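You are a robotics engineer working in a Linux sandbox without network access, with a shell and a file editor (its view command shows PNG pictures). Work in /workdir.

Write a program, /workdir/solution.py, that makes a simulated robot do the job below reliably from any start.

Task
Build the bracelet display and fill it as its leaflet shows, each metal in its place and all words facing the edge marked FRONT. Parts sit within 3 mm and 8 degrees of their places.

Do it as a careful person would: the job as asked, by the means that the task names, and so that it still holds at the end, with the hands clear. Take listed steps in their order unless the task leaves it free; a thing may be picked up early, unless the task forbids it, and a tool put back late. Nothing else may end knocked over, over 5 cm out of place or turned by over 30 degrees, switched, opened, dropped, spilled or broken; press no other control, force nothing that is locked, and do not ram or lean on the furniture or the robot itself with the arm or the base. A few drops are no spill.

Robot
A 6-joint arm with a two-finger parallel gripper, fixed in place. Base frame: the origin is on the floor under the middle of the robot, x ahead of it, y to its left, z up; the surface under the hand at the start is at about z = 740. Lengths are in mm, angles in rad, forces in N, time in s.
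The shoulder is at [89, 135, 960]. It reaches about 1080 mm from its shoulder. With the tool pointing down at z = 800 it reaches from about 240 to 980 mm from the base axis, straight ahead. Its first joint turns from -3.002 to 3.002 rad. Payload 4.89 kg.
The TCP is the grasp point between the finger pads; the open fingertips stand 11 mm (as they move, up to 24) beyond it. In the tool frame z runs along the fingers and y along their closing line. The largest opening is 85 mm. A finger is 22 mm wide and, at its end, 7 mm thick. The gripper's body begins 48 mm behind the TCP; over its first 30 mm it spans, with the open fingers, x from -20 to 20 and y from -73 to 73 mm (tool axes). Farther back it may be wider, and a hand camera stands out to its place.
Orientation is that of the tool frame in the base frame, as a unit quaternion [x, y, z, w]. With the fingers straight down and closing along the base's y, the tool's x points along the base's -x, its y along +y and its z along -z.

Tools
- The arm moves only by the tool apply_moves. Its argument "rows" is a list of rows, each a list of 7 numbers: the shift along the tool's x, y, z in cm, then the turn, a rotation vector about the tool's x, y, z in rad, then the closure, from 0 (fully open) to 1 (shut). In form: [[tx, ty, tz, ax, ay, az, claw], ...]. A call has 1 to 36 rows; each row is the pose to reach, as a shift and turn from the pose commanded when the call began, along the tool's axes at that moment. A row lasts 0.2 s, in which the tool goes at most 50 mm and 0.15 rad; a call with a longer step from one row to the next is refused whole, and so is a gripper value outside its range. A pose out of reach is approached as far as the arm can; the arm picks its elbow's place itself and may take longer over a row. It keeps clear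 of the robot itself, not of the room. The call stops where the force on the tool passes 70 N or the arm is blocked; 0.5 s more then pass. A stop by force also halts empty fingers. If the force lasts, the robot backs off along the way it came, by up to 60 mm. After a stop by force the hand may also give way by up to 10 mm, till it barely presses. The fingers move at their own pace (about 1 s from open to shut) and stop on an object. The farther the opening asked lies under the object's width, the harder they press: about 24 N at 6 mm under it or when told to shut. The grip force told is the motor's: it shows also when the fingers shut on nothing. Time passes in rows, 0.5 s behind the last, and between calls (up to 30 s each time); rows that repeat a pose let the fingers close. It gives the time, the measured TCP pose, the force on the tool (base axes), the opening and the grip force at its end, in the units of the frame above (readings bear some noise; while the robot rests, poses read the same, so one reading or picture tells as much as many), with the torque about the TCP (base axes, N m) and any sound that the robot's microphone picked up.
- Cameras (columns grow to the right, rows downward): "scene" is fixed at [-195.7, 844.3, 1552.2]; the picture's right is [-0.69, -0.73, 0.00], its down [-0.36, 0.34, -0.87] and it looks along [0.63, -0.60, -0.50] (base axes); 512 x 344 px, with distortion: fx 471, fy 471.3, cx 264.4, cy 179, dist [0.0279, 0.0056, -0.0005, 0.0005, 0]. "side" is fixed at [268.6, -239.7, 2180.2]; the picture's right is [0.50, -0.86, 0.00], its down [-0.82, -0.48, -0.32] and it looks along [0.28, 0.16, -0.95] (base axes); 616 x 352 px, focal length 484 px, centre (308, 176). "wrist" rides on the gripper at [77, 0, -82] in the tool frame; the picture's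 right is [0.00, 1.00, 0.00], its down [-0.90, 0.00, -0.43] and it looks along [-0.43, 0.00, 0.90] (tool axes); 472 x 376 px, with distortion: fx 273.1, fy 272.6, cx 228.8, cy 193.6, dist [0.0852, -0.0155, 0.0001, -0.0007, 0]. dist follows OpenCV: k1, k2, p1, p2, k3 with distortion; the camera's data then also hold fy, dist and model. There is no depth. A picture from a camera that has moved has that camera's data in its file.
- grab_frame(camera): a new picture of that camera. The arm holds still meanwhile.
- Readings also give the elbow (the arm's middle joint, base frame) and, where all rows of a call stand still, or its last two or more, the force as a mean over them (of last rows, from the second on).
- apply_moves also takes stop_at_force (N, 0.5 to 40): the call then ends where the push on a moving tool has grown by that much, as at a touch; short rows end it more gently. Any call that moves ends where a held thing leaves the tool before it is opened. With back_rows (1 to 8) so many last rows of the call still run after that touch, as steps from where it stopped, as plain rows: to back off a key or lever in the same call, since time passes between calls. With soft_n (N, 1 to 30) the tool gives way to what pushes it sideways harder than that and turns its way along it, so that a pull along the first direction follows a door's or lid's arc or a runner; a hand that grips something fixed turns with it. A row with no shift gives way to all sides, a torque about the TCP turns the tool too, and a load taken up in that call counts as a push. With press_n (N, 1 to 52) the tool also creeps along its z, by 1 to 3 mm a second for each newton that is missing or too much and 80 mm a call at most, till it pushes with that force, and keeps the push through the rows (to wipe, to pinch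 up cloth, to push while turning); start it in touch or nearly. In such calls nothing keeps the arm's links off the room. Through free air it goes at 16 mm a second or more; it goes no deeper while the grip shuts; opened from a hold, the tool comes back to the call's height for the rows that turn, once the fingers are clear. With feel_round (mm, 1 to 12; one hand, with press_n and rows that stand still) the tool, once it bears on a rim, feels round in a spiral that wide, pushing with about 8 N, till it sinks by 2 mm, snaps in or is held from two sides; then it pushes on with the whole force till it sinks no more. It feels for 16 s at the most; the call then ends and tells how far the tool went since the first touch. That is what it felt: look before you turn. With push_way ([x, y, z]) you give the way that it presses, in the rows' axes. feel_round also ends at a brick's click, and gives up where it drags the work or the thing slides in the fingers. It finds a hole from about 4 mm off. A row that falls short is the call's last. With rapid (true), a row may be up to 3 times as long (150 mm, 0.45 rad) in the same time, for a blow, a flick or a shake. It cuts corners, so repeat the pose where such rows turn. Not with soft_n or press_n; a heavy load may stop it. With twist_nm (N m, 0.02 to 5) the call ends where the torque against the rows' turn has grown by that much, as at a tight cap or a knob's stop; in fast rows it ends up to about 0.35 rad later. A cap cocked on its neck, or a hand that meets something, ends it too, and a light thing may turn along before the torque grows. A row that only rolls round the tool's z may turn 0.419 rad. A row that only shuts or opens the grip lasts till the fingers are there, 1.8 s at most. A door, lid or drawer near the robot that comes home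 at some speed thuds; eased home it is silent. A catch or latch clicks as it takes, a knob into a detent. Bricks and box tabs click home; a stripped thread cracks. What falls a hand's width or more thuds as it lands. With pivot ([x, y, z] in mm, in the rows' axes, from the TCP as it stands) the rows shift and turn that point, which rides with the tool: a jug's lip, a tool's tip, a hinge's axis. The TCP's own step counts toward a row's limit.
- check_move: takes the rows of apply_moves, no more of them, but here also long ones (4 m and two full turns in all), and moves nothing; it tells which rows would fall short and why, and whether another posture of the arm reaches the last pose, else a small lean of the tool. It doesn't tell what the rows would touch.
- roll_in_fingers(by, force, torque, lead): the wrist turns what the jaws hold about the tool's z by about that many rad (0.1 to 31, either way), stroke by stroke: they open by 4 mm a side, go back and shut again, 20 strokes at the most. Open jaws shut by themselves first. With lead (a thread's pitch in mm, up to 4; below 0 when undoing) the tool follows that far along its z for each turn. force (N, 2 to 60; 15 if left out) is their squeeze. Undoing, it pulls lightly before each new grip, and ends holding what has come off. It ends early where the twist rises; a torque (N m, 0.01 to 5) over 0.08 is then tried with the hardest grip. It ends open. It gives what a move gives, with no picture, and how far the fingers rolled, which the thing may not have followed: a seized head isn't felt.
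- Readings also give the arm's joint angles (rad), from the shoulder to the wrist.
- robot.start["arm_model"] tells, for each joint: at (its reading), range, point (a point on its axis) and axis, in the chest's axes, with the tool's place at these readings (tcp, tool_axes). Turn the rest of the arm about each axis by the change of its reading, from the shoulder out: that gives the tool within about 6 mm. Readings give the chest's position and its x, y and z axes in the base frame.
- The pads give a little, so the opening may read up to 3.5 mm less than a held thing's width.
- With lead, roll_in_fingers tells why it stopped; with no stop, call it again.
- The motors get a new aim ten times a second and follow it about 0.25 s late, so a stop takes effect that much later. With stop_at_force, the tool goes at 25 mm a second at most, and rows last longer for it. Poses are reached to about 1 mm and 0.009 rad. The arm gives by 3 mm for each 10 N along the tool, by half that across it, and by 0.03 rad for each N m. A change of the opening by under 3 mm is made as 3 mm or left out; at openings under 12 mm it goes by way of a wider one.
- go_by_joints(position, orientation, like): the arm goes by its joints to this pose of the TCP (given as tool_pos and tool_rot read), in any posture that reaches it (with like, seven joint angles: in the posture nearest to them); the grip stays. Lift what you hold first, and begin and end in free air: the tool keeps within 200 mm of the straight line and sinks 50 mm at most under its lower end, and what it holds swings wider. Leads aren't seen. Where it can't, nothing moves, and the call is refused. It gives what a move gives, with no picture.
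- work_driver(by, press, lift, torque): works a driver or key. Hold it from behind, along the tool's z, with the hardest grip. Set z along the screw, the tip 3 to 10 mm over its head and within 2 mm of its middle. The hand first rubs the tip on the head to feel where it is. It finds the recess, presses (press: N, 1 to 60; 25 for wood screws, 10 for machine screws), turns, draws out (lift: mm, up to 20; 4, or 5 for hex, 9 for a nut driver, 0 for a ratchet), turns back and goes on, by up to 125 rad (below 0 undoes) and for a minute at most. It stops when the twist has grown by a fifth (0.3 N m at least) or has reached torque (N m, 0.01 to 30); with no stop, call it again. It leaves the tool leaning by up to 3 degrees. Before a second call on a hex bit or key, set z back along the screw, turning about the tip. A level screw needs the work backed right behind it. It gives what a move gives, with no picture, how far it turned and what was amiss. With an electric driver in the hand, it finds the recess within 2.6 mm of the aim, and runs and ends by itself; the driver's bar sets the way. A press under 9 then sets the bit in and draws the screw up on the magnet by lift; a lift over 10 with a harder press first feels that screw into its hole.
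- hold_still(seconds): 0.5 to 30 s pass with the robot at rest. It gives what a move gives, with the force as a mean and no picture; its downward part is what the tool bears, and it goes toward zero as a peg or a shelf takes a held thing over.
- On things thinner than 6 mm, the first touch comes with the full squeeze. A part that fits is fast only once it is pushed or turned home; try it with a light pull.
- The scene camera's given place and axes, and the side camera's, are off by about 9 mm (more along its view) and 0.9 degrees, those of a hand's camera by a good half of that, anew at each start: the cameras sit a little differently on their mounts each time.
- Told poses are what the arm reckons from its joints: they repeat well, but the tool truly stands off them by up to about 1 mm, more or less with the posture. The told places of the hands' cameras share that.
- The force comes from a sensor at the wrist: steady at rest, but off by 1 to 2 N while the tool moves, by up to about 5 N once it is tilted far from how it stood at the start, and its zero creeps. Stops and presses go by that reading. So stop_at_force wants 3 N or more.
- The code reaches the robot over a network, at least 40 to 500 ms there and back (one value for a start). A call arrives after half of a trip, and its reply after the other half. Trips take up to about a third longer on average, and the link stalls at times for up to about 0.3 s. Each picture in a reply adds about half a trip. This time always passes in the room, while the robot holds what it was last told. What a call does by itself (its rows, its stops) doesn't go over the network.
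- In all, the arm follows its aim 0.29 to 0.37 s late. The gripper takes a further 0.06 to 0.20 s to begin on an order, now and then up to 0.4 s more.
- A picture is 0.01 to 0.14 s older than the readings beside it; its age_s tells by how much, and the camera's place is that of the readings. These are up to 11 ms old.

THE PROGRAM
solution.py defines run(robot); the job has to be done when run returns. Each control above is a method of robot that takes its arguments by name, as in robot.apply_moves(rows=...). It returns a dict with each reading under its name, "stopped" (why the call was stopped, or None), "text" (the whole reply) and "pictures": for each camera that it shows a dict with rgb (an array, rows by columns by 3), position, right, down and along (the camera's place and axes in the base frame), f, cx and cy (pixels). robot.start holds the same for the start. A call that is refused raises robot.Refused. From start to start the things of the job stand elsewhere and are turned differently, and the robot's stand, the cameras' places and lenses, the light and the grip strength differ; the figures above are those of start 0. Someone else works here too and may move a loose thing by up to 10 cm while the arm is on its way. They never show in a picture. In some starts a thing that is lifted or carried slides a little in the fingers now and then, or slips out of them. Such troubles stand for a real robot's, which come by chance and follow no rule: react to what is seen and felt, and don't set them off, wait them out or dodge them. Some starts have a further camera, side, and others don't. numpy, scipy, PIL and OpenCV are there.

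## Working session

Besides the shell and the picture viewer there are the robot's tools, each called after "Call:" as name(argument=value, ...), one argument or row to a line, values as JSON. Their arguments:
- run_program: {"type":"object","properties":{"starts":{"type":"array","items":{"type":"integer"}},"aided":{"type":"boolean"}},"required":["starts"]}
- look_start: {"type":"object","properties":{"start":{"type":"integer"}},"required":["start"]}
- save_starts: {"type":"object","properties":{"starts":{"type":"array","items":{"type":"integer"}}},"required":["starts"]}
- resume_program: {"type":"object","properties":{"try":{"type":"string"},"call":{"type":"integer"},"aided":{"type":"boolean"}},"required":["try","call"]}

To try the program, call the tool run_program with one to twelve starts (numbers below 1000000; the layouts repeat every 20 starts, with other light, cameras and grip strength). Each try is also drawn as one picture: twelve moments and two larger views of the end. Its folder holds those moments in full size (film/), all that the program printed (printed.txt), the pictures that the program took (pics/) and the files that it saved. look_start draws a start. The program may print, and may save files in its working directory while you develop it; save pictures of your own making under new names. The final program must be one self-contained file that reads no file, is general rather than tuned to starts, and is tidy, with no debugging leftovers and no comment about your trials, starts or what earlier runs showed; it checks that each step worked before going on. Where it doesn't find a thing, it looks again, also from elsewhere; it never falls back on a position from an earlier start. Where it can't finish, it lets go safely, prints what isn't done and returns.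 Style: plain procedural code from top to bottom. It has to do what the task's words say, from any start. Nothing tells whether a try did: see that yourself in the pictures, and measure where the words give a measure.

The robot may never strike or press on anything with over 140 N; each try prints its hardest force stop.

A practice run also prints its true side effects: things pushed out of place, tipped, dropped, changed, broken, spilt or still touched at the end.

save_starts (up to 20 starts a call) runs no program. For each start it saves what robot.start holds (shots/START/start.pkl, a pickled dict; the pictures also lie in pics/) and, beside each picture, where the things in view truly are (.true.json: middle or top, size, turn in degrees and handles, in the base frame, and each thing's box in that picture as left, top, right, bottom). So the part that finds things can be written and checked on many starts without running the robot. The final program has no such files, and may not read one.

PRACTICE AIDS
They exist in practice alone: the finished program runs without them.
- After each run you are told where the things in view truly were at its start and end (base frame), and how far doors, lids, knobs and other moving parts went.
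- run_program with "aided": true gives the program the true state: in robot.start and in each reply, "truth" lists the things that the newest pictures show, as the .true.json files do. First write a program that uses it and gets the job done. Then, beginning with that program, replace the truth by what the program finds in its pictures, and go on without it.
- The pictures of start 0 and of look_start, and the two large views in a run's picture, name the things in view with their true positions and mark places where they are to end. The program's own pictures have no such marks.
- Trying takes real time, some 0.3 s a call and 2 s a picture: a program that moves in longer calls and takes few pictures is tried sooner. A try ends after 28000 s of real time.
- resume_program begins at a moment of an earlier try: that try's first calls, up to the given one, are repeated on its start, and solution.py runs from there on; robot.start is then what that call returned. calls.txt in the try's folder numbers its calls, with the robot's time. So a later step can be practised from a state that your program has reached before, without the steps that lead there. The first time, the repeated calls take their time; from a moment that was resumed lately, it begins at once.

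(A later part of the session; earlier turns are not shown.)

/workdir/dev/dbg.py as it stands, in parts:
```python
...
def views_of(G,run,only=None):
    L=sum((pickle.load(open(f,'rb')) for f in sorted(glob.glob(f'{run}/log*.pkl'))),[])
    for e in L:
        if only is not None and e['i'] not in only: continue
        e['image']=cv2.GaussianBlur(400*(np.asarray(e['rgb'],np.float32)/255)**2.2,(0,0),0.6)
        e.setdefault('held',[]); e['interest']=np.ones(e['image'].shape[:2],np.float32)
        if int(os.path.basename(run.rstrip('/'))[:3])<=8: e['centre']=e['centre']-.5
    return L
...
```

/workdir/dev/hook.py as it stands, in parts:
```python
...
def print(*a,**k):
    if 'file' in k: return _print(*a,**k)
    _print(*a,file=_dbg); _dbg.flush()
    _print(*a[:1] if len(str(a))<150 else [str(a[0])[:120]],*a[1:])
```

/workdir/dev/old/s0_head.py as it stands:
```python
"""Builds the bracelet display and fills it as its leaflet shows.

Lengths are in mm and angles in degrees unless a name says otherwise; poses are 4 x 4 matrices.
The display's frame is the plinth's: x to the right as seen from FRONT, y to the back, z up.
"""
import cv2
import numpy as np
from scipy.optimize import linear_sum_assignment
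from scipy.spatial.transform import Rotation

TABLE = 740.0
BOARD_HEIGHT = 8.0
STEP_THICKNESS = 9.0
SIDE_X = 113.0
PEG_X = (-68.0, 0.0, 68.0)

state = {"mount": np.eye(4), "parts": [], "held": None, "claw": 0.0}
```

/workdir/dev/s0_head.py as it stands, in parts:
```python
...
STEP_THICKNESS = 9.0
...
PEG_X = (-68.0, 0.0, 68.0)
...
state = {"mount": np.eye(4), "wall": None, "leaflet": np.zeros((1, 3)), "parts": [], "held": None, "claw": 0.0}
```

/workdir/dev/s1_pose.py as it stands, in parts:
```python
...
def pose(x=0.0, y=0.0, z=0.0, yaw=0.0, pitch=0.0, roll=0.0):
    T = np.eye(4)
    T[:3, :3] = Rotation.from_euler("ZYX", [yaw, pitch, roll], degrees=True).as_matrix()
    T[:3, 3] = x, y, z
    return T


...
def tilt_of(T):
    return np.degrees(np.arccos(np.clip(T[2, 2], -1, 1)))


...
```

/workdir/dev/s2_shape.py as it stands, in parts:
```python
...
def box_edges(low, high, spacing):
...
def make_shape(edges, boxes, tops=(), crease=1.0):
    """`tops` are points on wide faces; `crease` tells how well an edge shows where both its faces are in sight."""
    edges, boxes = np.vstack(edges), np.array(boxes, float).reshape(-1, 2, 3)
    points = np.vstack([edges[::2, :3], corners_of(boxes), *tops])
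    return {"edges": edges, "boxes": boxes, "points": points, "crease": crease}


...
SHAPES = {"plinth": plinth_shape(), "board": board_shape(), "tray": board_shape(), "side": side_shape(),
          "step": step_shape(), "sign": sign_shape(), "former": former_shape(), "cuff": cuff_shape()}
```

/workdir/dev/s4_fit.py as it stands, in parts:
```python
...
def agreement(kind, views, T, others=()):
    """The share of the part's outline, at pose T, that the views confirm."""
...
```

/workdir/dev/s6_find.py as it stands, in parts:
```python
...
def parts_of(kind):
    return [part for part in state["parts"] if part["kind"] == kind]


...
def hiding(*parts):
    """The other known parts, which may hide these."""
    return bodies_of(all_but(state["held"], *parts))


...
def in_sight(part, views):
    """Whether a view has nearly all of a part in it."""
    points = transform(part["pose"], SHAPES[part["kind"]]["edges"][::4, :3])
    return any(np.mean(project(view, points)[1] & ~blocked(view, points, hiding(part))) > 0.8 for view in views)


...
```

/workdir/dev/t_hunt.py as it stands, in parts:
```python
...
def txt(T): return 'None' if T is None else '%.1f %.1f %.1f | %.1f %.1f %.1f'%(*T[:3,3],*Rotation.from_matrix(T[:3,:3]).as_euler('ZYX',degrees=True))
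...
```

```bash
cd /workdir/dev; N=70 python3 rep.py '019*' | cut -c1-150
```

```text
019_start7 Not done: lower step; upper step; left f cpu 190 | max mm 2.0 deg 0.2 | retries {'lower': 12}
     25 right side: hold 0.42 10.0 -1.4 -0.1 -3.3 | -0.1 -0.0 0.0
     44 lower: TEST drop step 342.7 480.5 838.6 | -2.3 -0.1 -0.4
     48 lower: hunt 0.36 337.6 420.0 757.7 | 176.9 7.3 -1.6
     52 lower: hunt 0.39 337.6 420.4 757.5 | 176.7 7.7 -3.1
     56 lower: hunt 0.39 337.9 420.4 757.9 | -3.1 -7.3 2.2
     56 lower: truth near [337. 420. 766.]: {'centre': [338.0, 420.0, 759.0], 'yaw': 177.0, 'tilt': 172}
019_start10 Not done: lower step; upper step; left f cpu 192 | max mm 0.7 deg 0.4 | retries {'lower': 12}
     35 left side: hold 0.52 10.0 -0.8 -0.1 -3.5 | 0.1 0.0 -0.0
     44 lower: TEST drop step 379.7 438.8 838.8 | -1.0 -0.0 -0.5
     48 lower: hunt 0.39 375.2 373.6 757.1 | -0.8 -7.3 1.6
     52 lower: hunt 0.43 375.2 373.7 757.4 | -0.9 -7.4 2.7
     56 lower: hunt 0.44 375.5 374.0 756.7 | 179.2 7.4 -1.8
     56 lower: truth near [374. 374. 765.]: {'centre': [376.0, 374.0, 759.0], 'yaw': 179.0, 'tilt': 172}
     87 lower: placed False d 0.7 -0.5 0.2 | -0.1 0.0 -0.1
     93 lower: placed False d -0.1 -0.7 0.5 | 0.1 0.0 0.0
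     103 lower: placed False d -0.1 -0.6 0.1 | 0.0 0.0 0.0
     113 lower: placed False d -0.2 -0.4 0.5 | 0.0 -0.0 0.0
     123 lower: placed False d -0.3 -0.5 0.3 | 0.1 -0.0 0.0
     133 lower: placed False d 0.0 -0.2 0.2 | 0.0 -0.0 0.0
     143 lower: placed False d -0.3 -0.5 0.2 | -0.0 -0.0 0.0
     153 lower: placed False d -0.2 -0.8 0.8 | 0.0 -0.0 0.0
     163 lower: placed False d -0.4 -0.5 0.3 | 0.0 -0.0 0.0
```

```bash
cd /workdir/dev; cat > t_peg.py <<'E'
from t_hunt import *
pegs=[([x - 8.1, -3.65, STEP_THICKNESS], [x + 8.1, 3.65, 16]) for x in PEG_X]
SHAPES['pegs']=make_shape([box_edges(*p,1.5) for p in pegs],pegs)
for r in ('019_start7','019_start10','018_start0'):
    L=views_of(G,'/workdir/runs/'+r)
    for a,b in ((15,18),(45,49),(49,53),(79,83),(86,88)):
        if b>=len(L): continue
        st=L[b]['state']; state.clear(); state.update(st); V=L[a:b]
        if r.startswith('018') and a==79: st=L[84]['state']; state.update(st)
        if not r.startswith('018') and a in(45,49): st=L[58]['state']; state.update(st)
        for p in parts_of('step'):
            if not in_sight(p,V): continue
            T=p['pose'] if tilt_of(p['pose'])<90 else p['pose']@pose(z=9,roll=180)
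            print(r,a,txt(T),'pegs %.2f step %.2f flipped %.2f'%(agreement('pegs',V,T,hiding(p)),agreement('step',V,T,hiding(p)),agreement('step',V,T@pose(z=9,roll=180),hiding(p))))
E
python3 t_peg.py
```

```text
019_start7 15 201.6 711.5 758.1 | 133.9 -0.0 -0.0 pegs 0.31 step 0.50 flipped 0.59
019_start7 15 144.0 656.2 758.0 | 133.9 -0.0 -0.0 pegs 0.32 step 0.47 flipped 0.51
019_start7 45 201.7 711.6 758.0 | 133.9 0.0 -0.0 pegs 0.33 step 0.40 flipped 0.41
019_start7 45 337.9 420.4 757.9 | -3.1 -7.3 2.2 pegs 0.06 step 0.33 flipped 0.39
019_start7 49 201.7 711.6 758.0 | 133.9 0.0 -0.0 pegs 0.30 step 0.42 flipped 0.41
019_start7 49 337.9 420.4 757.9 | -3.1 -7.3 2.2 pegs 0.08 step 0.38 flipped 0.40
019_start7 79 337.7 420.3 758.1 | -3.1 -7.2 1.9 pegs 0.06 step 0.27 flipped 0.38
019_start10 15 250.2 673.7 757.9 | 143.7 -0.0 -0.0 pegs 0.51 step 0.68 flipped 0.79
019_start10 15 202.8 609.4 758.0 | 143.7 -0.0 -0.0 pegs 0.43 step 0.61 flipped 0.70
019_start10 45 250.5 673.8 757.8 | 143.8 0.0 -0.0 pegs 0.44 step 0.55 flipped 0.61
019_start10 45 375.5 374.0 756.7 | 179.2 7.4 -1.8 pegs 0.06 step 0.40 flipped 0.54
019_start10 49 250.5 673.8 757.8 | 143.8 0.0 -0.0 pegs 0.46 step 0.56 flipped 0.60
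019_start10 49 375.5 374.0 756.7 | 179.2 7.4 -1.8 pegs 0.06 step 0.41 flipped 0.53
018_start0 79 651.3 317.2 758.0 | 82.0 0.0 -0.0 pegs 0.43 step 0.54 flipped 0.57
018_start0 79 632.2 118.3 752.3 | 23.5 1.1 -7.5 pegs 0.30 step 0.49 flipped 0.60
```

```bash
cd /workdir/dev; ls -la; wc -l s*.py
```

```text
total 344
drwxr-xr-x 3 agent agent  4096 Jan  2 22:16 .
drwxr-xr-x 7 agent agent  4096 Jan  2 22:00 ..
-rw-r--r-- 1 agent agent  2405 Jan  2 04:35 base.py
-rwxr-xr-x 1 agent agent   361 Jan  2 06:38 build.sh
-rw-r--r-- 1 agent agent  6602 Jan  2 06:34 cal.pkl
-rw-r--r-- 1 agent agent  2025 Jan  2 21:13 dbg.py
-rw-r--r-- 1 agent agent  6428 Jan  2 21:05 e1.py
-rw-r--r-- 1 agent agent  6193 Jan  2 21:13 e2.py
-rw-r--r-- 1 agent agent  2533 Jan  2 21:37 e3.py
-rw-r--r-- 1 agent agent  1274 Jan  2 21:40 e4.py
-rw-r--r-- 1 agent agent   617 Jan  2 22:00 e5.py
-rw-r--r-- 1 agent agent   265 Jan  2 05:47 ed.py
-rw-r--r-- 1 agent agent   131 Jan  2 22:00 extra.py
-rw-r--r-- 1 agent agent   975 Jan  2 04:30 geo.py
-rw-r--r-- 1 agent agent  4366 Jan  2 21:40 hook.py
-rw-r--r-- 1 agent agent   948 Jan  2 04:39 id2.py
-rw-r--r-- 1 agent agent  2149 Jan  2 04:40 id3.pkl
-rw-r--r-- 1 agent agent  3591 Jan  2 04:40 id3.py
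-rw-r--r-- 1 agent agent  4057 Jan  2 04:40 id4.py
-rw-r--r-- 1 agent agent  3608 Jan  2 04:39 ident.py
-rw-r--r-- 1 agent agent   426 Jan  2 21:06 mk.py
-rw-r--r-- 1 agent agent   586 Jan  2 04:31 mont.py
drwxr-xr-x 3 agent agent  4096 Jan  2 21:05 old
-rw-r--r-- 1 agent agent  1239 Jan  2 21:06 ov.py
-rw-r--r-- 1 agent agent  1641 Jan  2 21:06 rep.py
-rw-r--r-- 1 agent agent   828 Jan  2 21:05 s0_head.py
-rw-r--r-- 1 agent agent  1356 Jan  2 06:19 s1_pose.py
-rw-r--r-- 1 agent agent  7689 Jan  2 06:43 s2_shape.py
-rw-r--r-- 1 agent agent  7728 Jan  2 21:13 s3_vision.py
-rw-r--r-- 1 agent agent 10662 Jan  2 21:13 s4_fit.py
-rw-r--r-- 1 agent agent 10818 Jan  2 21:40 s5_move.py
-rw-r--r-- 1 agent agent 16822 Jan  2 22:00 s6_find.py
-rw-r--r-- 1 agent agent 20951 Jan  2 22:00 s7_handle.py
-rw-r--r-- 1 agent agent  1004 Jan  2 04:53 t_cal.py
-rw-r--r-- 1 agent agent  2091 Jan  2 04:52 t_cal2.py
-rw-r--r-- 1 agent agent   838 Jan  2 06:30 t_cal3.py
-rw-r--r-- 1 agent agent   884 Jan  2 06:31 t_cal4.py
-rw-r--r-- 1 agent agent   859 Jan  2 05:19 t_cuffs.py
-rw-r--r-- 1 agent agent  1180 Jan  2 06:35 t_env.py
-rw-r--r-- 1 agent agent  1875 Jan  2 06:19 t_find.py
-rw-r--r-- 1 agent agent   820 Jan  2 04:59 t_fing.py
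-rw-r--r-- 1 agent agent   497 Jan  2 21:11 t_h2.py
-rw-r--r-- 1 agent agent   791 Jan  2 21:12 t_h3.py
-rw-r--r-- 1 agent agent  1095 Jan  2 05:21 t_hold.py
-rw-r--r-- 1 agent agent  1702 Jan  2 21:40 t_hunt.py
-rw-r--r-- 1 agent agent  1121 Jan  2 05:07 t_lay.py
-rw-r--r-- 1 agent agent   357 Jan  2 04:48 t_leaf.py
-rw-r--r-- 1 agent agent   482 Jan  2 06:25 t_leaf2.py
-rw-r--r-- 1 agent agent   649 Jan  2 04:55 t_map.py
-rw-r--r-- 1 agent agent  1731 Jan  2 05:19 t_metal.py
-rw-r--r-- 1 agent agent  1104 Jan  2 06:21 t_mos.py
-rw-r--r-- 1 agent agent   920 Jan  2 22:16 t_peg.py
-rw-r--r-- 1 agent agent   551 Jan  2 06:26 t_pl.py
-rw-r--r-- 1 agent agent   991 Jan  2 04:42 t_plinth.py
-rw-r--r-- 1 agent agent   882 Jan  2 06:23 t_sh.py
-rw-r--r-- 1 agent agent  1143 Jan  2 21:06 t_shade.py
-rw-r--r-- 1 agent agent   269 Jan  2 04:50 t_show.py
-rw-r--r-- 1 agent agent  2003 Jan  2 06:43 t_stock.py
-rw-r--r-- 1 agent agent   790 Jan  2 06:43 t_w2.py
-rw-r--r-- 1 agent agent  1246 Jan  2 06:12 t_wall.py
-rw-r--r-- 1 agent agent  2072 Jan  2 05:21 tune.py
-rw-r--r-- 1 agent agent  4273 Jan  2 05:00 x_exp1.py
-rw-r--r-- 1 agent agent   375 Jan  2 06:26 x_surv.py
-rw-r--r-- 1 agent agent  1185 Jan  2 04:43 x_survey.py
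-rw-r--r-- 1 agent agent   490 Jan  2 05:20 zoom.py
   22 s0_head.py
   60 s1_pose.py
  145 s2_shape.py
  145 s3_vision.py
  210 s4_fit.py
  252 s5_move.py
  323 s6_find.py
  433 s7_handle.py
 1590 total
```

```bash
cd /workdir/dev; cat s0_head.py s1*.py s2*.py
```

```text
"""Builds the bracelet display and fills it as its leaflet shows.

The parts are found by fitting their known shapes to the edges in the wrist camera's pictures.
Lengths are in mm and angles in degrees unless a name says otherwise; poses are 4 x 4 matrices.
The display's frame is the plinth's: x to the right as seen from FRONT, y to the back, z up.
"""
import cv2
import numpy as np
from scipy.optimize import least_squares, linear_sum_assignment
from scipy.spatial.distance import cdist
from scipy.spatial.transform import Rotation

TABLE = 740.0
BOARD_HEIGHT = 8.0
PLINTH_HEIGHT = 18.0
STEP_THICKNESS = 9.0
SIDE_X = 113.0
PEG_X = (-68.0, 0.0, 68.0)

# What is known of the robot and of the things on the table.
state = {"mount": np.eye(4), "wall": None, "leaflet": np.zeros((1, 3)), "parts": [], "held": None, "claw": 0.0}


# ---------------------------------------------------------------- poses

def pose(x=0.0, y=0.0, z=0.0, yaw=0.0, pitch=0.0, roll=0.0):
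    T = np.eye(4)
    T[:3, :3] = Rotation.from_euler("ZYX", [yaw, pitch, roll], degrees=True).as_matrix()
    T[:3, 3] = x, y, z
    return T


def from_step(step):
    """The pose for a shift (mm) followed by a rotation vector (rad)."""
    T = np.eye(4)
    T[:3, :3] = Rotation.from_rotvec(step[3:]).as_matrix()
    T[:3, 3] = step[:3]
    return T


def to_step(T):
    return np.r_[T[:3, 3], Rotation.from_matrix(T[:3, :3]).as_rotvec()]


def inverse(T):
    return np.linalg.inv(T)


def transform(T, points):
    return np.asarray(points, float) @ T[:3, :3].T + T[:3, 3]


def shifted(T, x=0.0, y=0.0, z=0.0):
    """T, moved along the base's axes."""
    return pose(x, y, z) @ T


def yaw_of(T):
    return np.degrees(np.arctan2(T[1, 0] - T[0, 1], T[0, 0] + T[1, 1]))


def bearing(point):
    return np.degrees(np.arctan2(point[1], point[0]))


def tilt_of(T):
    return np.degrees(np.arccos(np.clip(T[2, 2], -1, 1)))


def levelled(T):
    return pose(*T[:3, 3], yaw_of(T))


def wrap(angle):
    return (angle + 180) % 360 - 180


def apart(A, B):
    """Distance and angle between two poses."""
    step = to_step(inverse(A) @ B)
    return np.linalg.norm(step[:3]), np.degrees(np.linalg.norm(step[3:]))


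# ---------------------------------------------------------------- shapes
# A shape holds points on a part's edges, boxes that fill the part, and points to keep clear of.
# An edge point is a row of: place, direction, the two faces' normals, the two faces' extents.

def edge(start, end, normal_a, normal_b, across_a, across_b, spacing):
    start, end = np.array(start, float), np.array(end, float)
    length = np.linalg.norm(end - start)
    count = max(2, int(length / spacing + 0.47))
    margin = min(1.5 / length, 0.3)
    places = start + np.linspace(margin, 1 - margin, count)[:, None] * (end - start)
    rest = np.r_[(end - start) / length, normal_a, normal_b, across_a, across_b]
    return np.c_[places, np.tile(rest, (count, 1))]


def box_edges(low, high, spacing):
    corners, axes, rows = np.array([low, high], float), np.eye(3), []
    size = corners[1] - corners[0]
    for along, a, b in ((0, 1, 2), (1, 0, 2), (2, 0, 1)):
        for i in (0, 1):
            for j in (0, 1):
                start = axes[along] * corners[0] + axes[a] * corners[i] + axes[b] * corners[j]
                normal_a, normal_b = axes[a] * (2 * i - 1), axes[b] * (2 * j - 1)
                rows.append(edge(start, start + axes[along] * size, normal_a, normal_b,
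                                 -normal_b * size[b], -normal_a * size[a], spacing))
    return np.vstack(rows)


def hole_edges(x, y, z, half_x, half_y, depth, spacing):
    """The rim of a rectangular hole in a top face."""
    centre, rows = np.array([x, y, z], float), []
    for out, along in (([half_x, 0, 0], [0, half_y, 0]), ([0, half_y, 0], [half_x, 0, 0])):
        for side in (np.array(out, float), -np.array(out, float)):
            normal = -side / np.linalg.norm(side)
            rows.append(edge(centre + side - along, centre + side + along, [0, 0, 1], normal,
                             -20 * normal, [0, 0, -depth], spacing))
    return np.vstack(rows)


def oval_edges(a, b, z, angles, faces):
    """Points on an oval. `faces` holds two normals and two extents as (outward, upward) pairs."""
    c, s, zero = np.cos(np.radians(angles)), np.sin(np.radians(angles)), np.zeros(len(angles))
    out = np.c_[b * c, a * s, zero] / np.hypot(b * c, a * s)[:, None]
    vectors = [out * outward + [0, 0, upward] for outward, upward in faces]
    return np.hstack([np.c_[a * c, b * s, zero + z], np.cross([0, 0, 1], out)] + vectors)


def patch(x_range, y_range, z, spacing):
    """A level grid of points."""
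    x, y = np.meshgrid(*(np.linspace(low, high, int((high - low) / spacing) + 2) for low, high in (x_range, y_range)))
    return np.c_[x.ravel(), y.ravel(), np.full(x.size, z)]


def corners_of(boxes):
    return np.vstack([boxes[:, [i, j, k], [0, 1, 2]] for i in (0, 1) for j in (0, 1) for k in (0, 1)])


def make_shape(edges, boxes, tops=(), crease=1.0):
    """`tops` are points on wide faces; `crease` tells how well an edge shows where both its faces are in sight."""
    edges, boxes = np.vstack(edges), np.array(boxes, float).reshape(-1, 2, 3)
    points = np.vstack([edges[::2, :3], corners_of(boxes), *tops])
    return {"edges": edges, "boxes": boxes, "points": points, "crease": crease}


def plate_edges(outline, half, spacing):
    """The edges of a plate across x whose outline, as (y, z) pairs, runs anticlockwise."""
    corners = np.array([[0, y, z] for y, z in outline], float)
    ways = np.roll(corners, -1, 0) - corners
    normals = np.cross(ways, [1, 0, 0]) / np.linalg.norm(ways, axis=1)[:, None]
    across, rows = np.array([half, 0, 0]), []
    for i, corner in enumerate(corners):
        for side in (across, -across):
            rows.append(edge(corner + side, corner + side + ways[i], side / half, normals[i],
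                             -12 * normals[i], -2 * side, spacing))
        rows.append(edge(corner - across, corner + across, normals[i - 1], normals[i],
                         -ways[i - 1], ways[i], spacing / 4))
    return np.vstack(rows)


def plinth_shape():
    body = [-134.8, -94.8, 0], [134.8, 94.8, 17.8]
    slots = [hole_edges(x, 0, 17.8, 5.8, 40.9, 13, 3.0) for x in (-SIDE_X, SIDE_X)]
    return make_shape([box_edges(*body, 6.0), *slots], [body], [patch((-135, 135), (-95, 95), PLINTH_HEIGHT, 8)])


def board_shape():
    return make_shape([box_edges([-135, -140, 0], [135, 140, 7.3], 8.0)], [],
                      [patch((-135, 135), (-140, 140), BOARD_HEIGHT, 8)])


def side_shape():
    """Its origin is in the middle of the shoulder that rests on the plinth; its forked post is towards +y."""
    def tab(y, z):
        return [(y + 10, z), (y + 10, z + 7.2), (y + 9.5, z + 7.7), (y - 9.5, z + 7.7), (y - 10, z + 7.2), (y - 10, z)]
    outline = [(-87.5, 0), (87.5, 0), (87.5, 115), (76.8, 115), (76.8, 97), (72.2, 97), (72.2, 115), (61.5, 115),
               (61.5, 62.2), *tab(22.5, 62.2), (-8.35, 62.2), (-8.35, 25.9), *tab(-57.5, 25.9), (-87.5, 25.9)]
    blocks = [(-87.5, 87.5, 25.9), (-8.35, 87.5, 62.2), (61.5, 87.5, 97), (61.5, 72.2, 115), (76.8, 87.5, 115),
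              (-67.5, -47.5, 33.1), (12.5, 32.5, 69.4)]
    boxes = [([-4.96, front, 0], [4.96, back, height]) for front, back, height in blocks]
    return make_shape([plate_edges(outline, 4.96, 3.5)], [*boxes, ([-5, -40, -13], [5, 40, 0])])


def step_shape():
    plank = [-127.9, -26.95, 0], [127.9, 26.95, STEP_THICKNESS]
    pegs = [([x - 8.1, -3.65, STEP_THICKNESS], [x + 8.1, 3.65, 16]) for x in PEG_X]
    holes = [hole_edges(x, 0, STEP_THICKNESS, 5.95, 10.75, 9, 2.0) for x in (-SIDE_X, SIDE_X)]
    return make_shape([box_edges(*plank, 5.0), *holes, *[box_edges(*peg, 1.5) for peg in pegs]], [plank, *pegs],
                      [patch((-120, 120), (-19, 19), STEP_THICKNESS, 8)])


def sign_shape():
    """Its words are on the face towards -y."""
    body = [-127.9, -1.92, 0], [127.9, 1.92, 44.2]
    return make_shape([box_edges(*body, 3.0)], [body])


def former_shape():
    angles, bevel = np.arange(0, 360, 4.0), (0.87, 0.49)
    rims = [oval_edges(27.4, 20.1, 0.3, angles, [(1, 0), (0, -1), (0, 22), (-20, 0)]),
            oval_edges(27.4, 20.1, 21.3, angles, [(1, 0), bevel, (0, -22), (-10, 18)]),
            oval_edges(24.75, 17.45, 26, angles, [(0, 1), bevel, (-20, 0), (10, -18)])]
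    for place, along, out in oval_edges(27.4, 20.1, 0, angles[::3], [(1, 0)]).reshape(-1, 3, 3):
        rims.append(edge(place, place + [0, 0, 21.3], out + 0.12 * along, out - 0.12 * along, -20 * out, -20 * out, 4.0))
    boxes = [([-x, -y, 0], [x, y, 24]) for x, y in ((25.5, 6), (19, 14), (9, 18.5))]
    return make_shape(rims, boxes, [patch((-16, 16), (-9, 9), 26, 10)], crease=0.08)


def cuff_shape():
    """Its gap is towards +y, its words are towards -y."""
    angles, rims = np.linspace(125, 415, 60), []
    for a, b, outward in ((30.7, 23.2, 1), (28.83, 21.33, -1)):
        rims.append(oval_edges(a, b, 15, angles, [(0, 1), (outward, 0), (-20 * outward, 0), (0, -15)]))
        rims.append(oval_edges(a, b, 0, angles[::2], [(0, -1), (outward, 0), (-20 * outward, 0), (0, 15)]))
    for angle, way in ((123, 1), (57, -1)):
        place, along, out = oval_edges(29.77, 22.27, 15, np.array([angle]), [(1, 0)]).reshape(3, 3)
        along = way * along
        rims.append(edge(place - out, place + out, [0, 0, 1], -along, 20 * along, [0, 0, -15], 0.7))
        for side in (out, -out):
            rims.append(edge(place + side, place + side - [0, 0, 15], side, -along, 20 * along, -2 * side, 2.5))
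    return make_shape(rims, [])


SHAPES = {"plinth": plinth_shape(), "board": board_shape(), "tray": board_shape(), "side": side_shape(),
          "step": step_shape(), "sign": sign_shape(), "former": former_shape(), "cuff": cuff_shape()}
```

```bash
cd /workdir/dev; cat s3_vision.py s4_fit.py
```

```text
# ---------------------------------------------------------------- pictures

def make_view(picture, tool=None, opening=None):
    """A picture with its camera; `tool` and `opening` are given for the wrist camera.

    Edges count only where the view's "interest" is 1.
    """
    told = np.eye(4)
    axes = np.array([picture["right"], picture["down"], picture["along"]], float).T
    told[:3, :3] = Rotation.from_matrix(axes).as_matrix()
    told[:3, 3] = picture["position"]
    light = 400 * (np.asarray(picture["rgb"], np.float32) / 255) ** 2.2
    return {"image": cv2.GaussianBlur(light, (0, 0), 0.6), "told": told, "tool": tool, "opening": opening, "held": [],
            "interest": np.ones(light.shape[:2], np.float32),
            "focal": np.array([picture["f"], picture.get("fy", picture["f"])], float),
            "centre": np.array([picture["cx"], picture["cy"]], float) - 0.5,
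            "dist": np.array(picture.get("dist", np.zeros(5)), float)}


def camera_of(view):
    return view["told"] if view["tool"] is None else view["told"] @ state["mount"]


def project(view, points):
    """Pixels of points in the base frame, and whether each lies in the picture."""
    local = transform(inverse(camera_of(view)), points)
    depth = np.maximum(local[..., 2], 1.0)
    x, y = local[..., 0] / depth, local[..., 1] / depth
    k1, k2, p1, p2, k3 = view["dist"]
    r2 = np.minimum(x * x + y * y, 2.0)
    radial = 1 + r2 * (k1 + r2 * (k2 + r2 * k3))
    bent = np.stack([x * radial + 2 * p1 * x * y + p2 * (r2 + 2 * x * x),
                     y * radial + p1 * (r2 + 2 * y * y) + 2 * p2 * x * y], -1)
    pixels = bent * view["focal"] + view["centre"]
    height, width = view["image"].shape[:2]
    inside = (local[..., 2] > 20) & (pixels > 3).all(-1) & (pixels < [width - 4, height - 4]).all(-1)
    return pixels, inside


def sample(image, pixels):
    """The image's values at an array of pixels."""
    flat = pixels.reshape(-1, 2).astype(np.float32)
    padded = np.resize(flat, (len(flat) // 1024 + 1, 1024, 2))
    values = cv2.remap(image, padded, None, cv2.INTER_LINEAR, borderMode=cv2.BORDER_REPLICATE)
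    return values.reshape(-1, *image.shape[2:])[:len(flat)].reshape(pixels.shape[:-1] + image.shape[2:])


def fingertip(opening):
    """How far the fingertips stand beyond the TCP at this opening."""
    return np.sqrt(57.15 ** 2 - (opening / 2 - 5.5) ** 2) - 32.6


def gripper_boxes(opening):
    """Boxes that hold the fingers and their linkage, in the tool frame."""
    inner, tip = opening / 2, fingertip(opening)
    finger = np.array([[[-11.5, inner - 0.5, tip - 40], [11.5, inner + 7.5, tip]],
                       [[-8.0, inner, tip - 40], [8.0, inner + 15.0, tip - 6.0]],
                       [[-10.0, inner, tip - 45], [10.0, inner + 22.0, tip - 24.0]],
                       [[-19.0, inner, tip - 62], [19.0, inner + 31.0, tip - 38.0]],
                       [[-20.0, max(inner - 22.0, 5), -80], [20.0, 73.0, -48.0]]])
    other = finger.copy()
    other[:, :, 1] = -finger[:, ::-1, 1]
    return np.concatenate([finger, other])


def hidden(eye, points, T, boxes, shrink):
    """Which points lie behind, or in, the boxes at pose T as seen from the eye."""
    back = inverse(T)
    eye = transform(back, eye)
    rays = (transform(back, points) - eye)[:, None, :] + 1e-9
    low, high = (boxes[:, 0] + shrink - eye) / rays, (boxes[:, 1] - shrink - eye) / rays
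    enter, leave = np.minimum(low, high).max(-1), np.maximum(low, high).min(-1)
    return ((enter < leave) & (enter < 1) & (leave > 0)).any(1)


def blocked(view, points, others):
    """Which points the gripper or the other parts, as (shape, pose) pairs, hide in this view."""
    eye, result = camera_of(view)[:3, 3], np.zeros(len(points), bool)
    if view["tool"] is not None:
        result |= hidden(eye, points, view["tool"], gripper_boxes(view["opening"] + 2.5), -0.8)
    for shape, T in [*others, *view["held"]]:
        if len(shape["boxes"]):
            result |= hidden(eye, points, T, shape["boxes"], 0.3)
    return result


def visible_edges(view, shape, T, others=()):
    """The shape's edge points in sight: their rows, pixels, normals in the picture and weights."""
    rows = shape["edges"]
    points = transform(T, rows[:, :3])
    pixels, inside = project(view, points)
    to_eye = transform(inverse(T), camera_of(view)[:3, 3]) - rows[:, :3]
    facing = np.c_[(rows[:, 6:9] * to_eye).sum(1) > 0, (rows[:, 9:12] * to_eye).sum(1) > 0]
    keep = np.flatnonzero(inside & facing.any(1))
    keep = keep[~blocked(view, points[keep], [(shape, T), *others])]
    rows, pixels, facing = rows[keep], pixels[keep], facing[keep]
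    along = project(view, transform(T, rows[:, :3] + rows[:, 3:6]))[0] - pixels
    scale = np.linalg.norm(along, axis=1) + 1e-9
    normals = np.c_[-along[:, 1], along[:, 0]] / scale[:, None]
    weights = np.clip(scale * np.linalg.norm(to_eye[keep], axis=1) / view["focal"][0] * 1.5, 0, 1)
    weights = np.where(facing.all(1), shape["crease"] * weights, weights)
    for face in (0, 1):
        far = project(view, transform(T, rows[:, :3] + rows[:, 12 + 3 * face:15 + 3 * face]))[0]
        narrow = facing[:, face] & (np.abs(((far - pixels) * normals).sum(1)) < 3)
        weights = np.where(narrow, 0.3 * weights, weights)
    return rows, pixels, normals, weights


def contrast_across(image, pixels, normals, offsets):
    """How strongly the colour changes along each normal, at these offsets from each pixel."""
    places = pixels[..., None, :] + normals[..., None, :] * offsets[:, None]
    across = normals[..., None, :]
    along = across[..., ::-1] * [1, -1]
    ahead = sample(image, places + 0.8 * across + 0.7 * along) + sample(image, places + 0.8 * across - 0.7 * along)
    behind = sample(image, places - 0.8 * across + 0.7 * along) + sample(image, places - 0.8 * across - 0.7 * along)
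    return np.linalg.norm(ahead - behind, axis=-1) / 2, (ahead + behind).mean(-1) / 4


def nearest_edges(view, pixels, normals, reach):
    """For each pixel the way along its normal to the likeliest edge, and that edge's clearness."""
    offsets = np.arange(-reach - 0.5, reach + 0.6, 0.5)
    change, level = contrast_across(view["image"], pixels, normals, offsets)
    left, middle, right = change[:, :-2], change[:, 1:-1], change[:, 2:]
    strength = middle / (level[:, 1:-1] + 4)
    clearness = strength ** 2 / (strength ** 2 + 0.2 ** 2) * ((middle >= left) & (middle > right))
    best = (clearness * strength ** 0.3 * np.exp(-(offsets[1:-1] / reach) ** 2 * 1.5)).argmax(1)
    at = np.arange(len(pixels)), best
    bend = np.minimum(left[at] - 2 * middle[at] + right[at], -1e-6)
    return offsets[1:-1][best] + np.clip(0.25 * (left[at] - right[at]) / bend, -0.5, 0.5), clearness[at]


def edge_equations(view, shape, T, others, reach, frame):
    """Misses in pixels with their weights, and their slopes by a motion of the frame and of the camera."""
    rows, pixels, normals, weights = visible_edges(view, shape, T, others)
    if not len(rows):
        return np.zeros(0), np.zeros(0), np.zeros(0), np.zeros((0, 6)), np.zeros((0, 6))
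    miss, clearness = nearest_edges(view, pixels, normals, reach)
    to_camera, points = inverse(camera_of(view)) @ frame, transform(inverse(frame) @ T, rows[:, :3])
    local = transform(to_camera, points)
    slope = np.c_[normals, -(normals * local[:, :2]).sum(1) / local[:, 2]] * view["focal"][0] / local[:, 2:]
    in_frame = slope @ to_camera[:3, :3]
    trust = sample(view["interest"], pixels + miss[:, None] * normals) * clearness / (1 + (miss / max(0.35 * reach, 0.6)) ** 2) ** 2
    return miss, weights, trust, np.c_[in_frame, np.cross(points, in_frame)], -np.c_[slope, np.cross(local, slope)]


# ---------------------------------------------------------------- fitting shapes to pictures

def leeway(x, y, z, about_x, about_y, about_z):
    """How far a part is expected to be off a guess, along and about the axes."""
    return np.r_[x, y, z, np.radians([about_x, about_y, about_z])]


LYING = leeway(15, 15, 0.3, 0.05, 0.05, 15)
LEVEL = leeway(15, 15, 8, 0.05, 0.05, 15)
LOOSE = leeway(15, 15, 8, 10, 10, 15)
SEATED = leeway(2, 2, 0.3, 0.1, 0.1, 3)


def fit_motion(bodies, views, guess, spread, others=()):
    """The motion that lays (shape, pose) pairs on the edges in the views; `spread` holds in the frame `guess`."""
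    frame, stiffness = guess, np.diag(3.0 / spread ** 2)
    for reach in (9, 6, 4, 3, 2, 2):
        moved = [(shape, frame @ inverse(guess) @ T) for shape, T in bodies]
        matrix, vector = stiffness.copy(), stiffness @ to_step(inverse(frame) @ guess)
        for i, (shape, T) in enumerate(moved):
            for view in views:
                miss, weights, trust, slopes, _ = edge_equations(
                    view, shape, T, [*moved[:i], *moved[i + 1:], *others], reach, frame)
                matrix += slopes.T @ (slopes * (weights * trust)[:, None])
                vector += slopes.T @ (weights * trust * miss)
        frame = frame @ from_step(np.linalg.solve(matrix, vector))
    return frame @ inverse(guess)


def agreement(kind, views, T, others=()):
    """The share of the part's outline, at pose T, that the views confirm."""
    found, total = 0.0, 0.0
    for view in views:
        _, weights, trust, _, _ = edge_equations(view, SHAPES[kind], T, others, 2.5, T)
        found, total = found + weights @ trust, total + weights.sum()
    return found / max(total, 0.3 * len(SHAPES[kind]["edges"]))


def fit(kind, views, tiers, others=(), frame=None, margin=0.05):
    """A part's pose and its agreement with the views.

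    Each tier holds guesses and their leeway; a later tier has to agree better by the margin to be believed.
    """
    best = None, -1.0
    for guesses, spread in tiers:
        poses = [fit_motion([(SHAPES[kind], T)], views, pose(*T[:3, 3]) if frame is None else frame, spread, others) @ T
                 for T in guesses]
        found = max(((T, agreement(kind, views, T, others)) for T in poses), key=lambda pair: pair[1], default=best)
        if found[1] > best[1] + margin:
            best = found
    return best


def calibrate(views, guess):
    """Finds how the wrist camera really sits on the hand; returns the plinth's pose and its agreement.

    The plinth is fitted to each view alone, then to all these fits at once, and last to all the edges.
    """
    spread = np.r_[leeway(30, 30, 0.03, 0.02, 0.02, 10), leeway(5, 5, 7, 0.7, 0.7, 0.7)]
    corners, state["mount"] = patch((-135, 135), (-95, 95), PLINTH_HEIGHT, 100), np.eye(4)
    guesses, targets = [shifted(guess, *shift) for shift in patch((-21, 21), (-21, 21), 0, 8)], []
    for view in views:
        T, _ = fit("plinth", [view], [(guesses, leeway(15, 15, 8, 1, 1, 3))])
        targets.append(project(view, transform(T, corners)))

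    def misses(step):
        state["mount"], points = from_step(step[6:]), transform(guess @ from_step(step[:6]), corners)
        in_views = [(project(view, points)[0] - pixels)[inside] for view, (pixels, inside) in zip(views, targets)]
        return np.r_[np.vstack(in_views).ravel(), step / spread]

    step = least_squares(misses, np.zeros(12), x_scale=spread, loss="soft_l1").x
    T, state["mount"], prior = guess @ from_step(step[:6]), from_step(step[6:]), np.diag(0.3 / spread ** 2)
    for reach in (4, 3, 3, 2, 2, 2):
        matrix, vector = prior.copy(), prior @ np.r_[to_step(inverse(T) @ guess), -to_step(state["mount"])]
        for view in views:
            miss, weights, trust, by_part, by_camera = edge_equations(view, SHAPES["plinth"], T, (), reach, T)
            slopes = np.c_[by_part, by_camera]
            matrix += slopes.T @ (slopes * (weights * trust)[:, None])
            vector += slopes.T @ (weights * trust * miss)
        step = np.linalg.solve(matrix, vector)
        T, state["mount"] = T @ from_step(step[:6]), state["mount"] @ from_step(step[6:])
    return T, agreement("plinth", views, T)


def colours_at(views, T, points, others=()):
    """The colours that the views show at these points of a part."""
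    places, colours = transform(T, points), [np.zeros((0, 3))]
    for view in views:
        pixels, inside = project(view, places)
        colours.append(sample(view["image"], pixels)[inside & ~blocked(view, places, others)])
    return np.vstack(colours)


# ---------------------------------------------------------------- searching the table

TURNS = {"plinth": range(0, 180, 2), "board": range(0, 180, 2), "tray": range(0, 180, 2), "side": range(0, 360, 3),
         "step": range(0, 180, 2), "sign": range(0, 180, 2), "former": range(0, 180, 15), "cuff": range(0, 360, 15)}


def aim_of(view):
    """The point of the table in the middle of a view."""
    camera = camera_of(view)
    return camera[:3, 3] + camera[:3, 2] * (TABLE - camera[2, 3]) / camera[2, 2]


def gripper_mask(view):
    mask = np.zeros(view["image"].shape[:2], np.uint8)
    if view["tool"] is not None:
        for box in gripper_boxes(view["opening"]):
            pixels = project(view, transform(view["tool"], corners_of(box[None])))[0]
            cv2.fillConvexPoly(mask, cv2.convexHull(np.int32(np.clip(pixels, -9999, 9999))), 1)
    return mask.astype(np.float32)


def edge_maps(view, x, y, z):
    """The picture as seen from above on a grid at height z, as one map of edges for each 15 degrees."""
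    pixels, inside = project(view, np.stack([x, y, np.full(x.shape, z)], -1))
    seen = cv2.erode(np.uint8(inside & (sample(gripper_mask(view), pixels) < 0.5)), np.ones((3, 3))) > 0
    image = np.log(cv2.GaussianBlur(sample(view["image"], pixels), (0, 0), 0.5) + 6)
    dx, dy = (cv2.Sobel(image, -1, *order) / 4 for order in ((1, 0), (0, 1)))
    xx, xy, yy = ((a * b).sum(-1) for a, b in ((dx, dx), (dx, dy), (dy, dy)))
    change = np.sqrt(xx + yy)
    ridge = np.maximum(change - cv2.GaussianBlur(change, (0, 0), 1.5), 0)
    clearness, maps = sample(view["interest"], pixels) * ridge ** 2 / (ridge ** 2 + 0.05 ** 2), []
    for angle in np.radians(np.arange(0, 360, 30)):
        aligned = np.maximum((xx - yy) * np.cos(angle) + 2 * xy * np.sin(angle), 0) / (xx + yy + 1e-9)
        response = cv2.GaussianBlur(np.float32(clearness * aligned ** 3), (0, 0), 0.9)
        maps.append(np.where(seen, np.minimum(1.6 * response, 1), 0.15))
    return np.float32(maps)


def search(view, kind, radius, rests, count, cell=2.0, turns=None):
    """The likeliest poses, with their scores, for a part near the middle of a view.

    Each of `rests` is a height over the table and a way of lying, which is tried at every place and turn.
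    """
    shape, centre = SHAPES[kind], aim_of(view)
    open_view = {**view, "told": camera_of(view), "tool": None, "held": []}
    pad = int(max(np.hypot(*transform(rest, shape["edges"][:, :3]).T[:2]).max() for rest in rests) / cell) + 2
    ticks = np.arange(-int(radius / cell) - pad, int(radius / cell) + pad + 1) * cell
    x, y = np.meshgrid(centre[0] + ticks, centre[1] + ticks)
    size, maps, found = len(ticks) - 2 * pad, {}, []
    for rest in rests:
        best, best_yaw = np.zeros((size, size), np.float32), np.zeros((size, size))
        for yaw in TURNS[kind] if turns is None else turns:
            T = pose(*centre, yaw) @ rest
            rows, _, _, weights = visible_edges(open_view, shape, T)
            places, ways = transform(T, rows[:, :3]) - centre, rows[:, 3:6] @ T[:3, :3].T
            keep = np.flatnonzero((weights > 0.25) & (np.abs(ways[:, 2]) < 0.5))
            keep, score = keep[::len(keep) // 70 + 1], np.zeros((size, size), np.float32)
            for place, way in zip(places[keep], ways[keep]):
                height, (i, j) = 3 * round(place[2] / 3), np.rint(place[:2] / cell).astype(int) + pad
                if height not in maps:
                    maps[height] = edge_maps(view, x, y, TABLE + height)
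                score += maps[height][round(bearing(way) / 15 + 6) % 12, j:j + size, i:i + size]
            score /= max(len(keep), 20)
            best_yaw[score > best] = yaw
            best = np.maximum(best, score)
        peaks = np.argwhere(best >= cv2.dilate(best, np.ones((int(24 / cell) | 1,) * 2)))
        found += [(best[j, i], pose(x[j + pad, i + pad], y[j + pad, i + pad], TABLE, best_yaw[j, i]) @ rest)
                  for j, i in peaks[np.argsort(-best[tuple(peaks.T)])[:count]]]
    return sorted(found, key=lambda pair: -pair[0])


def tint_of(colours):
    """The logarithms of red over green and of blue over green."""
    logs = np.log(colours + 2)
    return logs[..., [0, 2]] - logs[..., [1]]


def brightness(colours):
    return np.log(colours.mean(-1) + 4)


def bareness(colours):
    """How much colours are like that of the bare table, from 0 to 1."""
    return np.exp(-np.sum((tint_of(colours) - state["table_tint"]) ** 2, -1) / 0.2 ** 2)


def likeness(colours, colour):
    """How much colours are like this one, from 0 to 1."""
    return np.exp(-np.sum((tint_of(colours) - tint_of(colour)) ** 2, -1) / 0.3 ** 2
                  - (brightness(colours) - brightness(colour)) ** 2 / 1.2 ** 2)


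def measure_at(views, points, measure):
    """A measure of the colour at each point, as a mean over the views; not a number where none shows it."""
    total, count = 0.0, 0
    for view in views:
        pixels, inside = project(view, points)
        inside &= sample(gripper_mask(view), pixels) < 0.5
        total, count = total + inside * measure(sample(view["image"], pixels)), count + inside
    return np.where(count > 0, total / np.maximum(count, 1), np.nan)


def border(views, guess, measure, length, along, across):
    """The straight border on the table, near the x axis of `guess`, over which a measure rises most towards +y.

    Returns the rise and the pose of the border's middle.
    """
    x, y = np.meshgrid(np.arange(-along - length / 2, along + length / 2, 5.0), np.arange(-across, across, 3.0))
    found = []
    for turn in np.arange(-25, 25, 0.5):
        T = guess @ pose(yaw=turn)
        values = measure_at(views, transform(T, np.stack([x, y, 0 * x], -1)), measure)
        rise = cv2.blur(np.nan_to_num(values[4:] - values[:-4]), (int(length / 5), 3), borderType=cv2.BORDER_CONSTANT)
        row, column = np.unravel_index(rise.argmax(), rise.shape)
        found.append((rise.max(), T @ pose(x[0, column], y[row + 2, 0])))
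    return max(found, key=lambda pair: pair[0])
```

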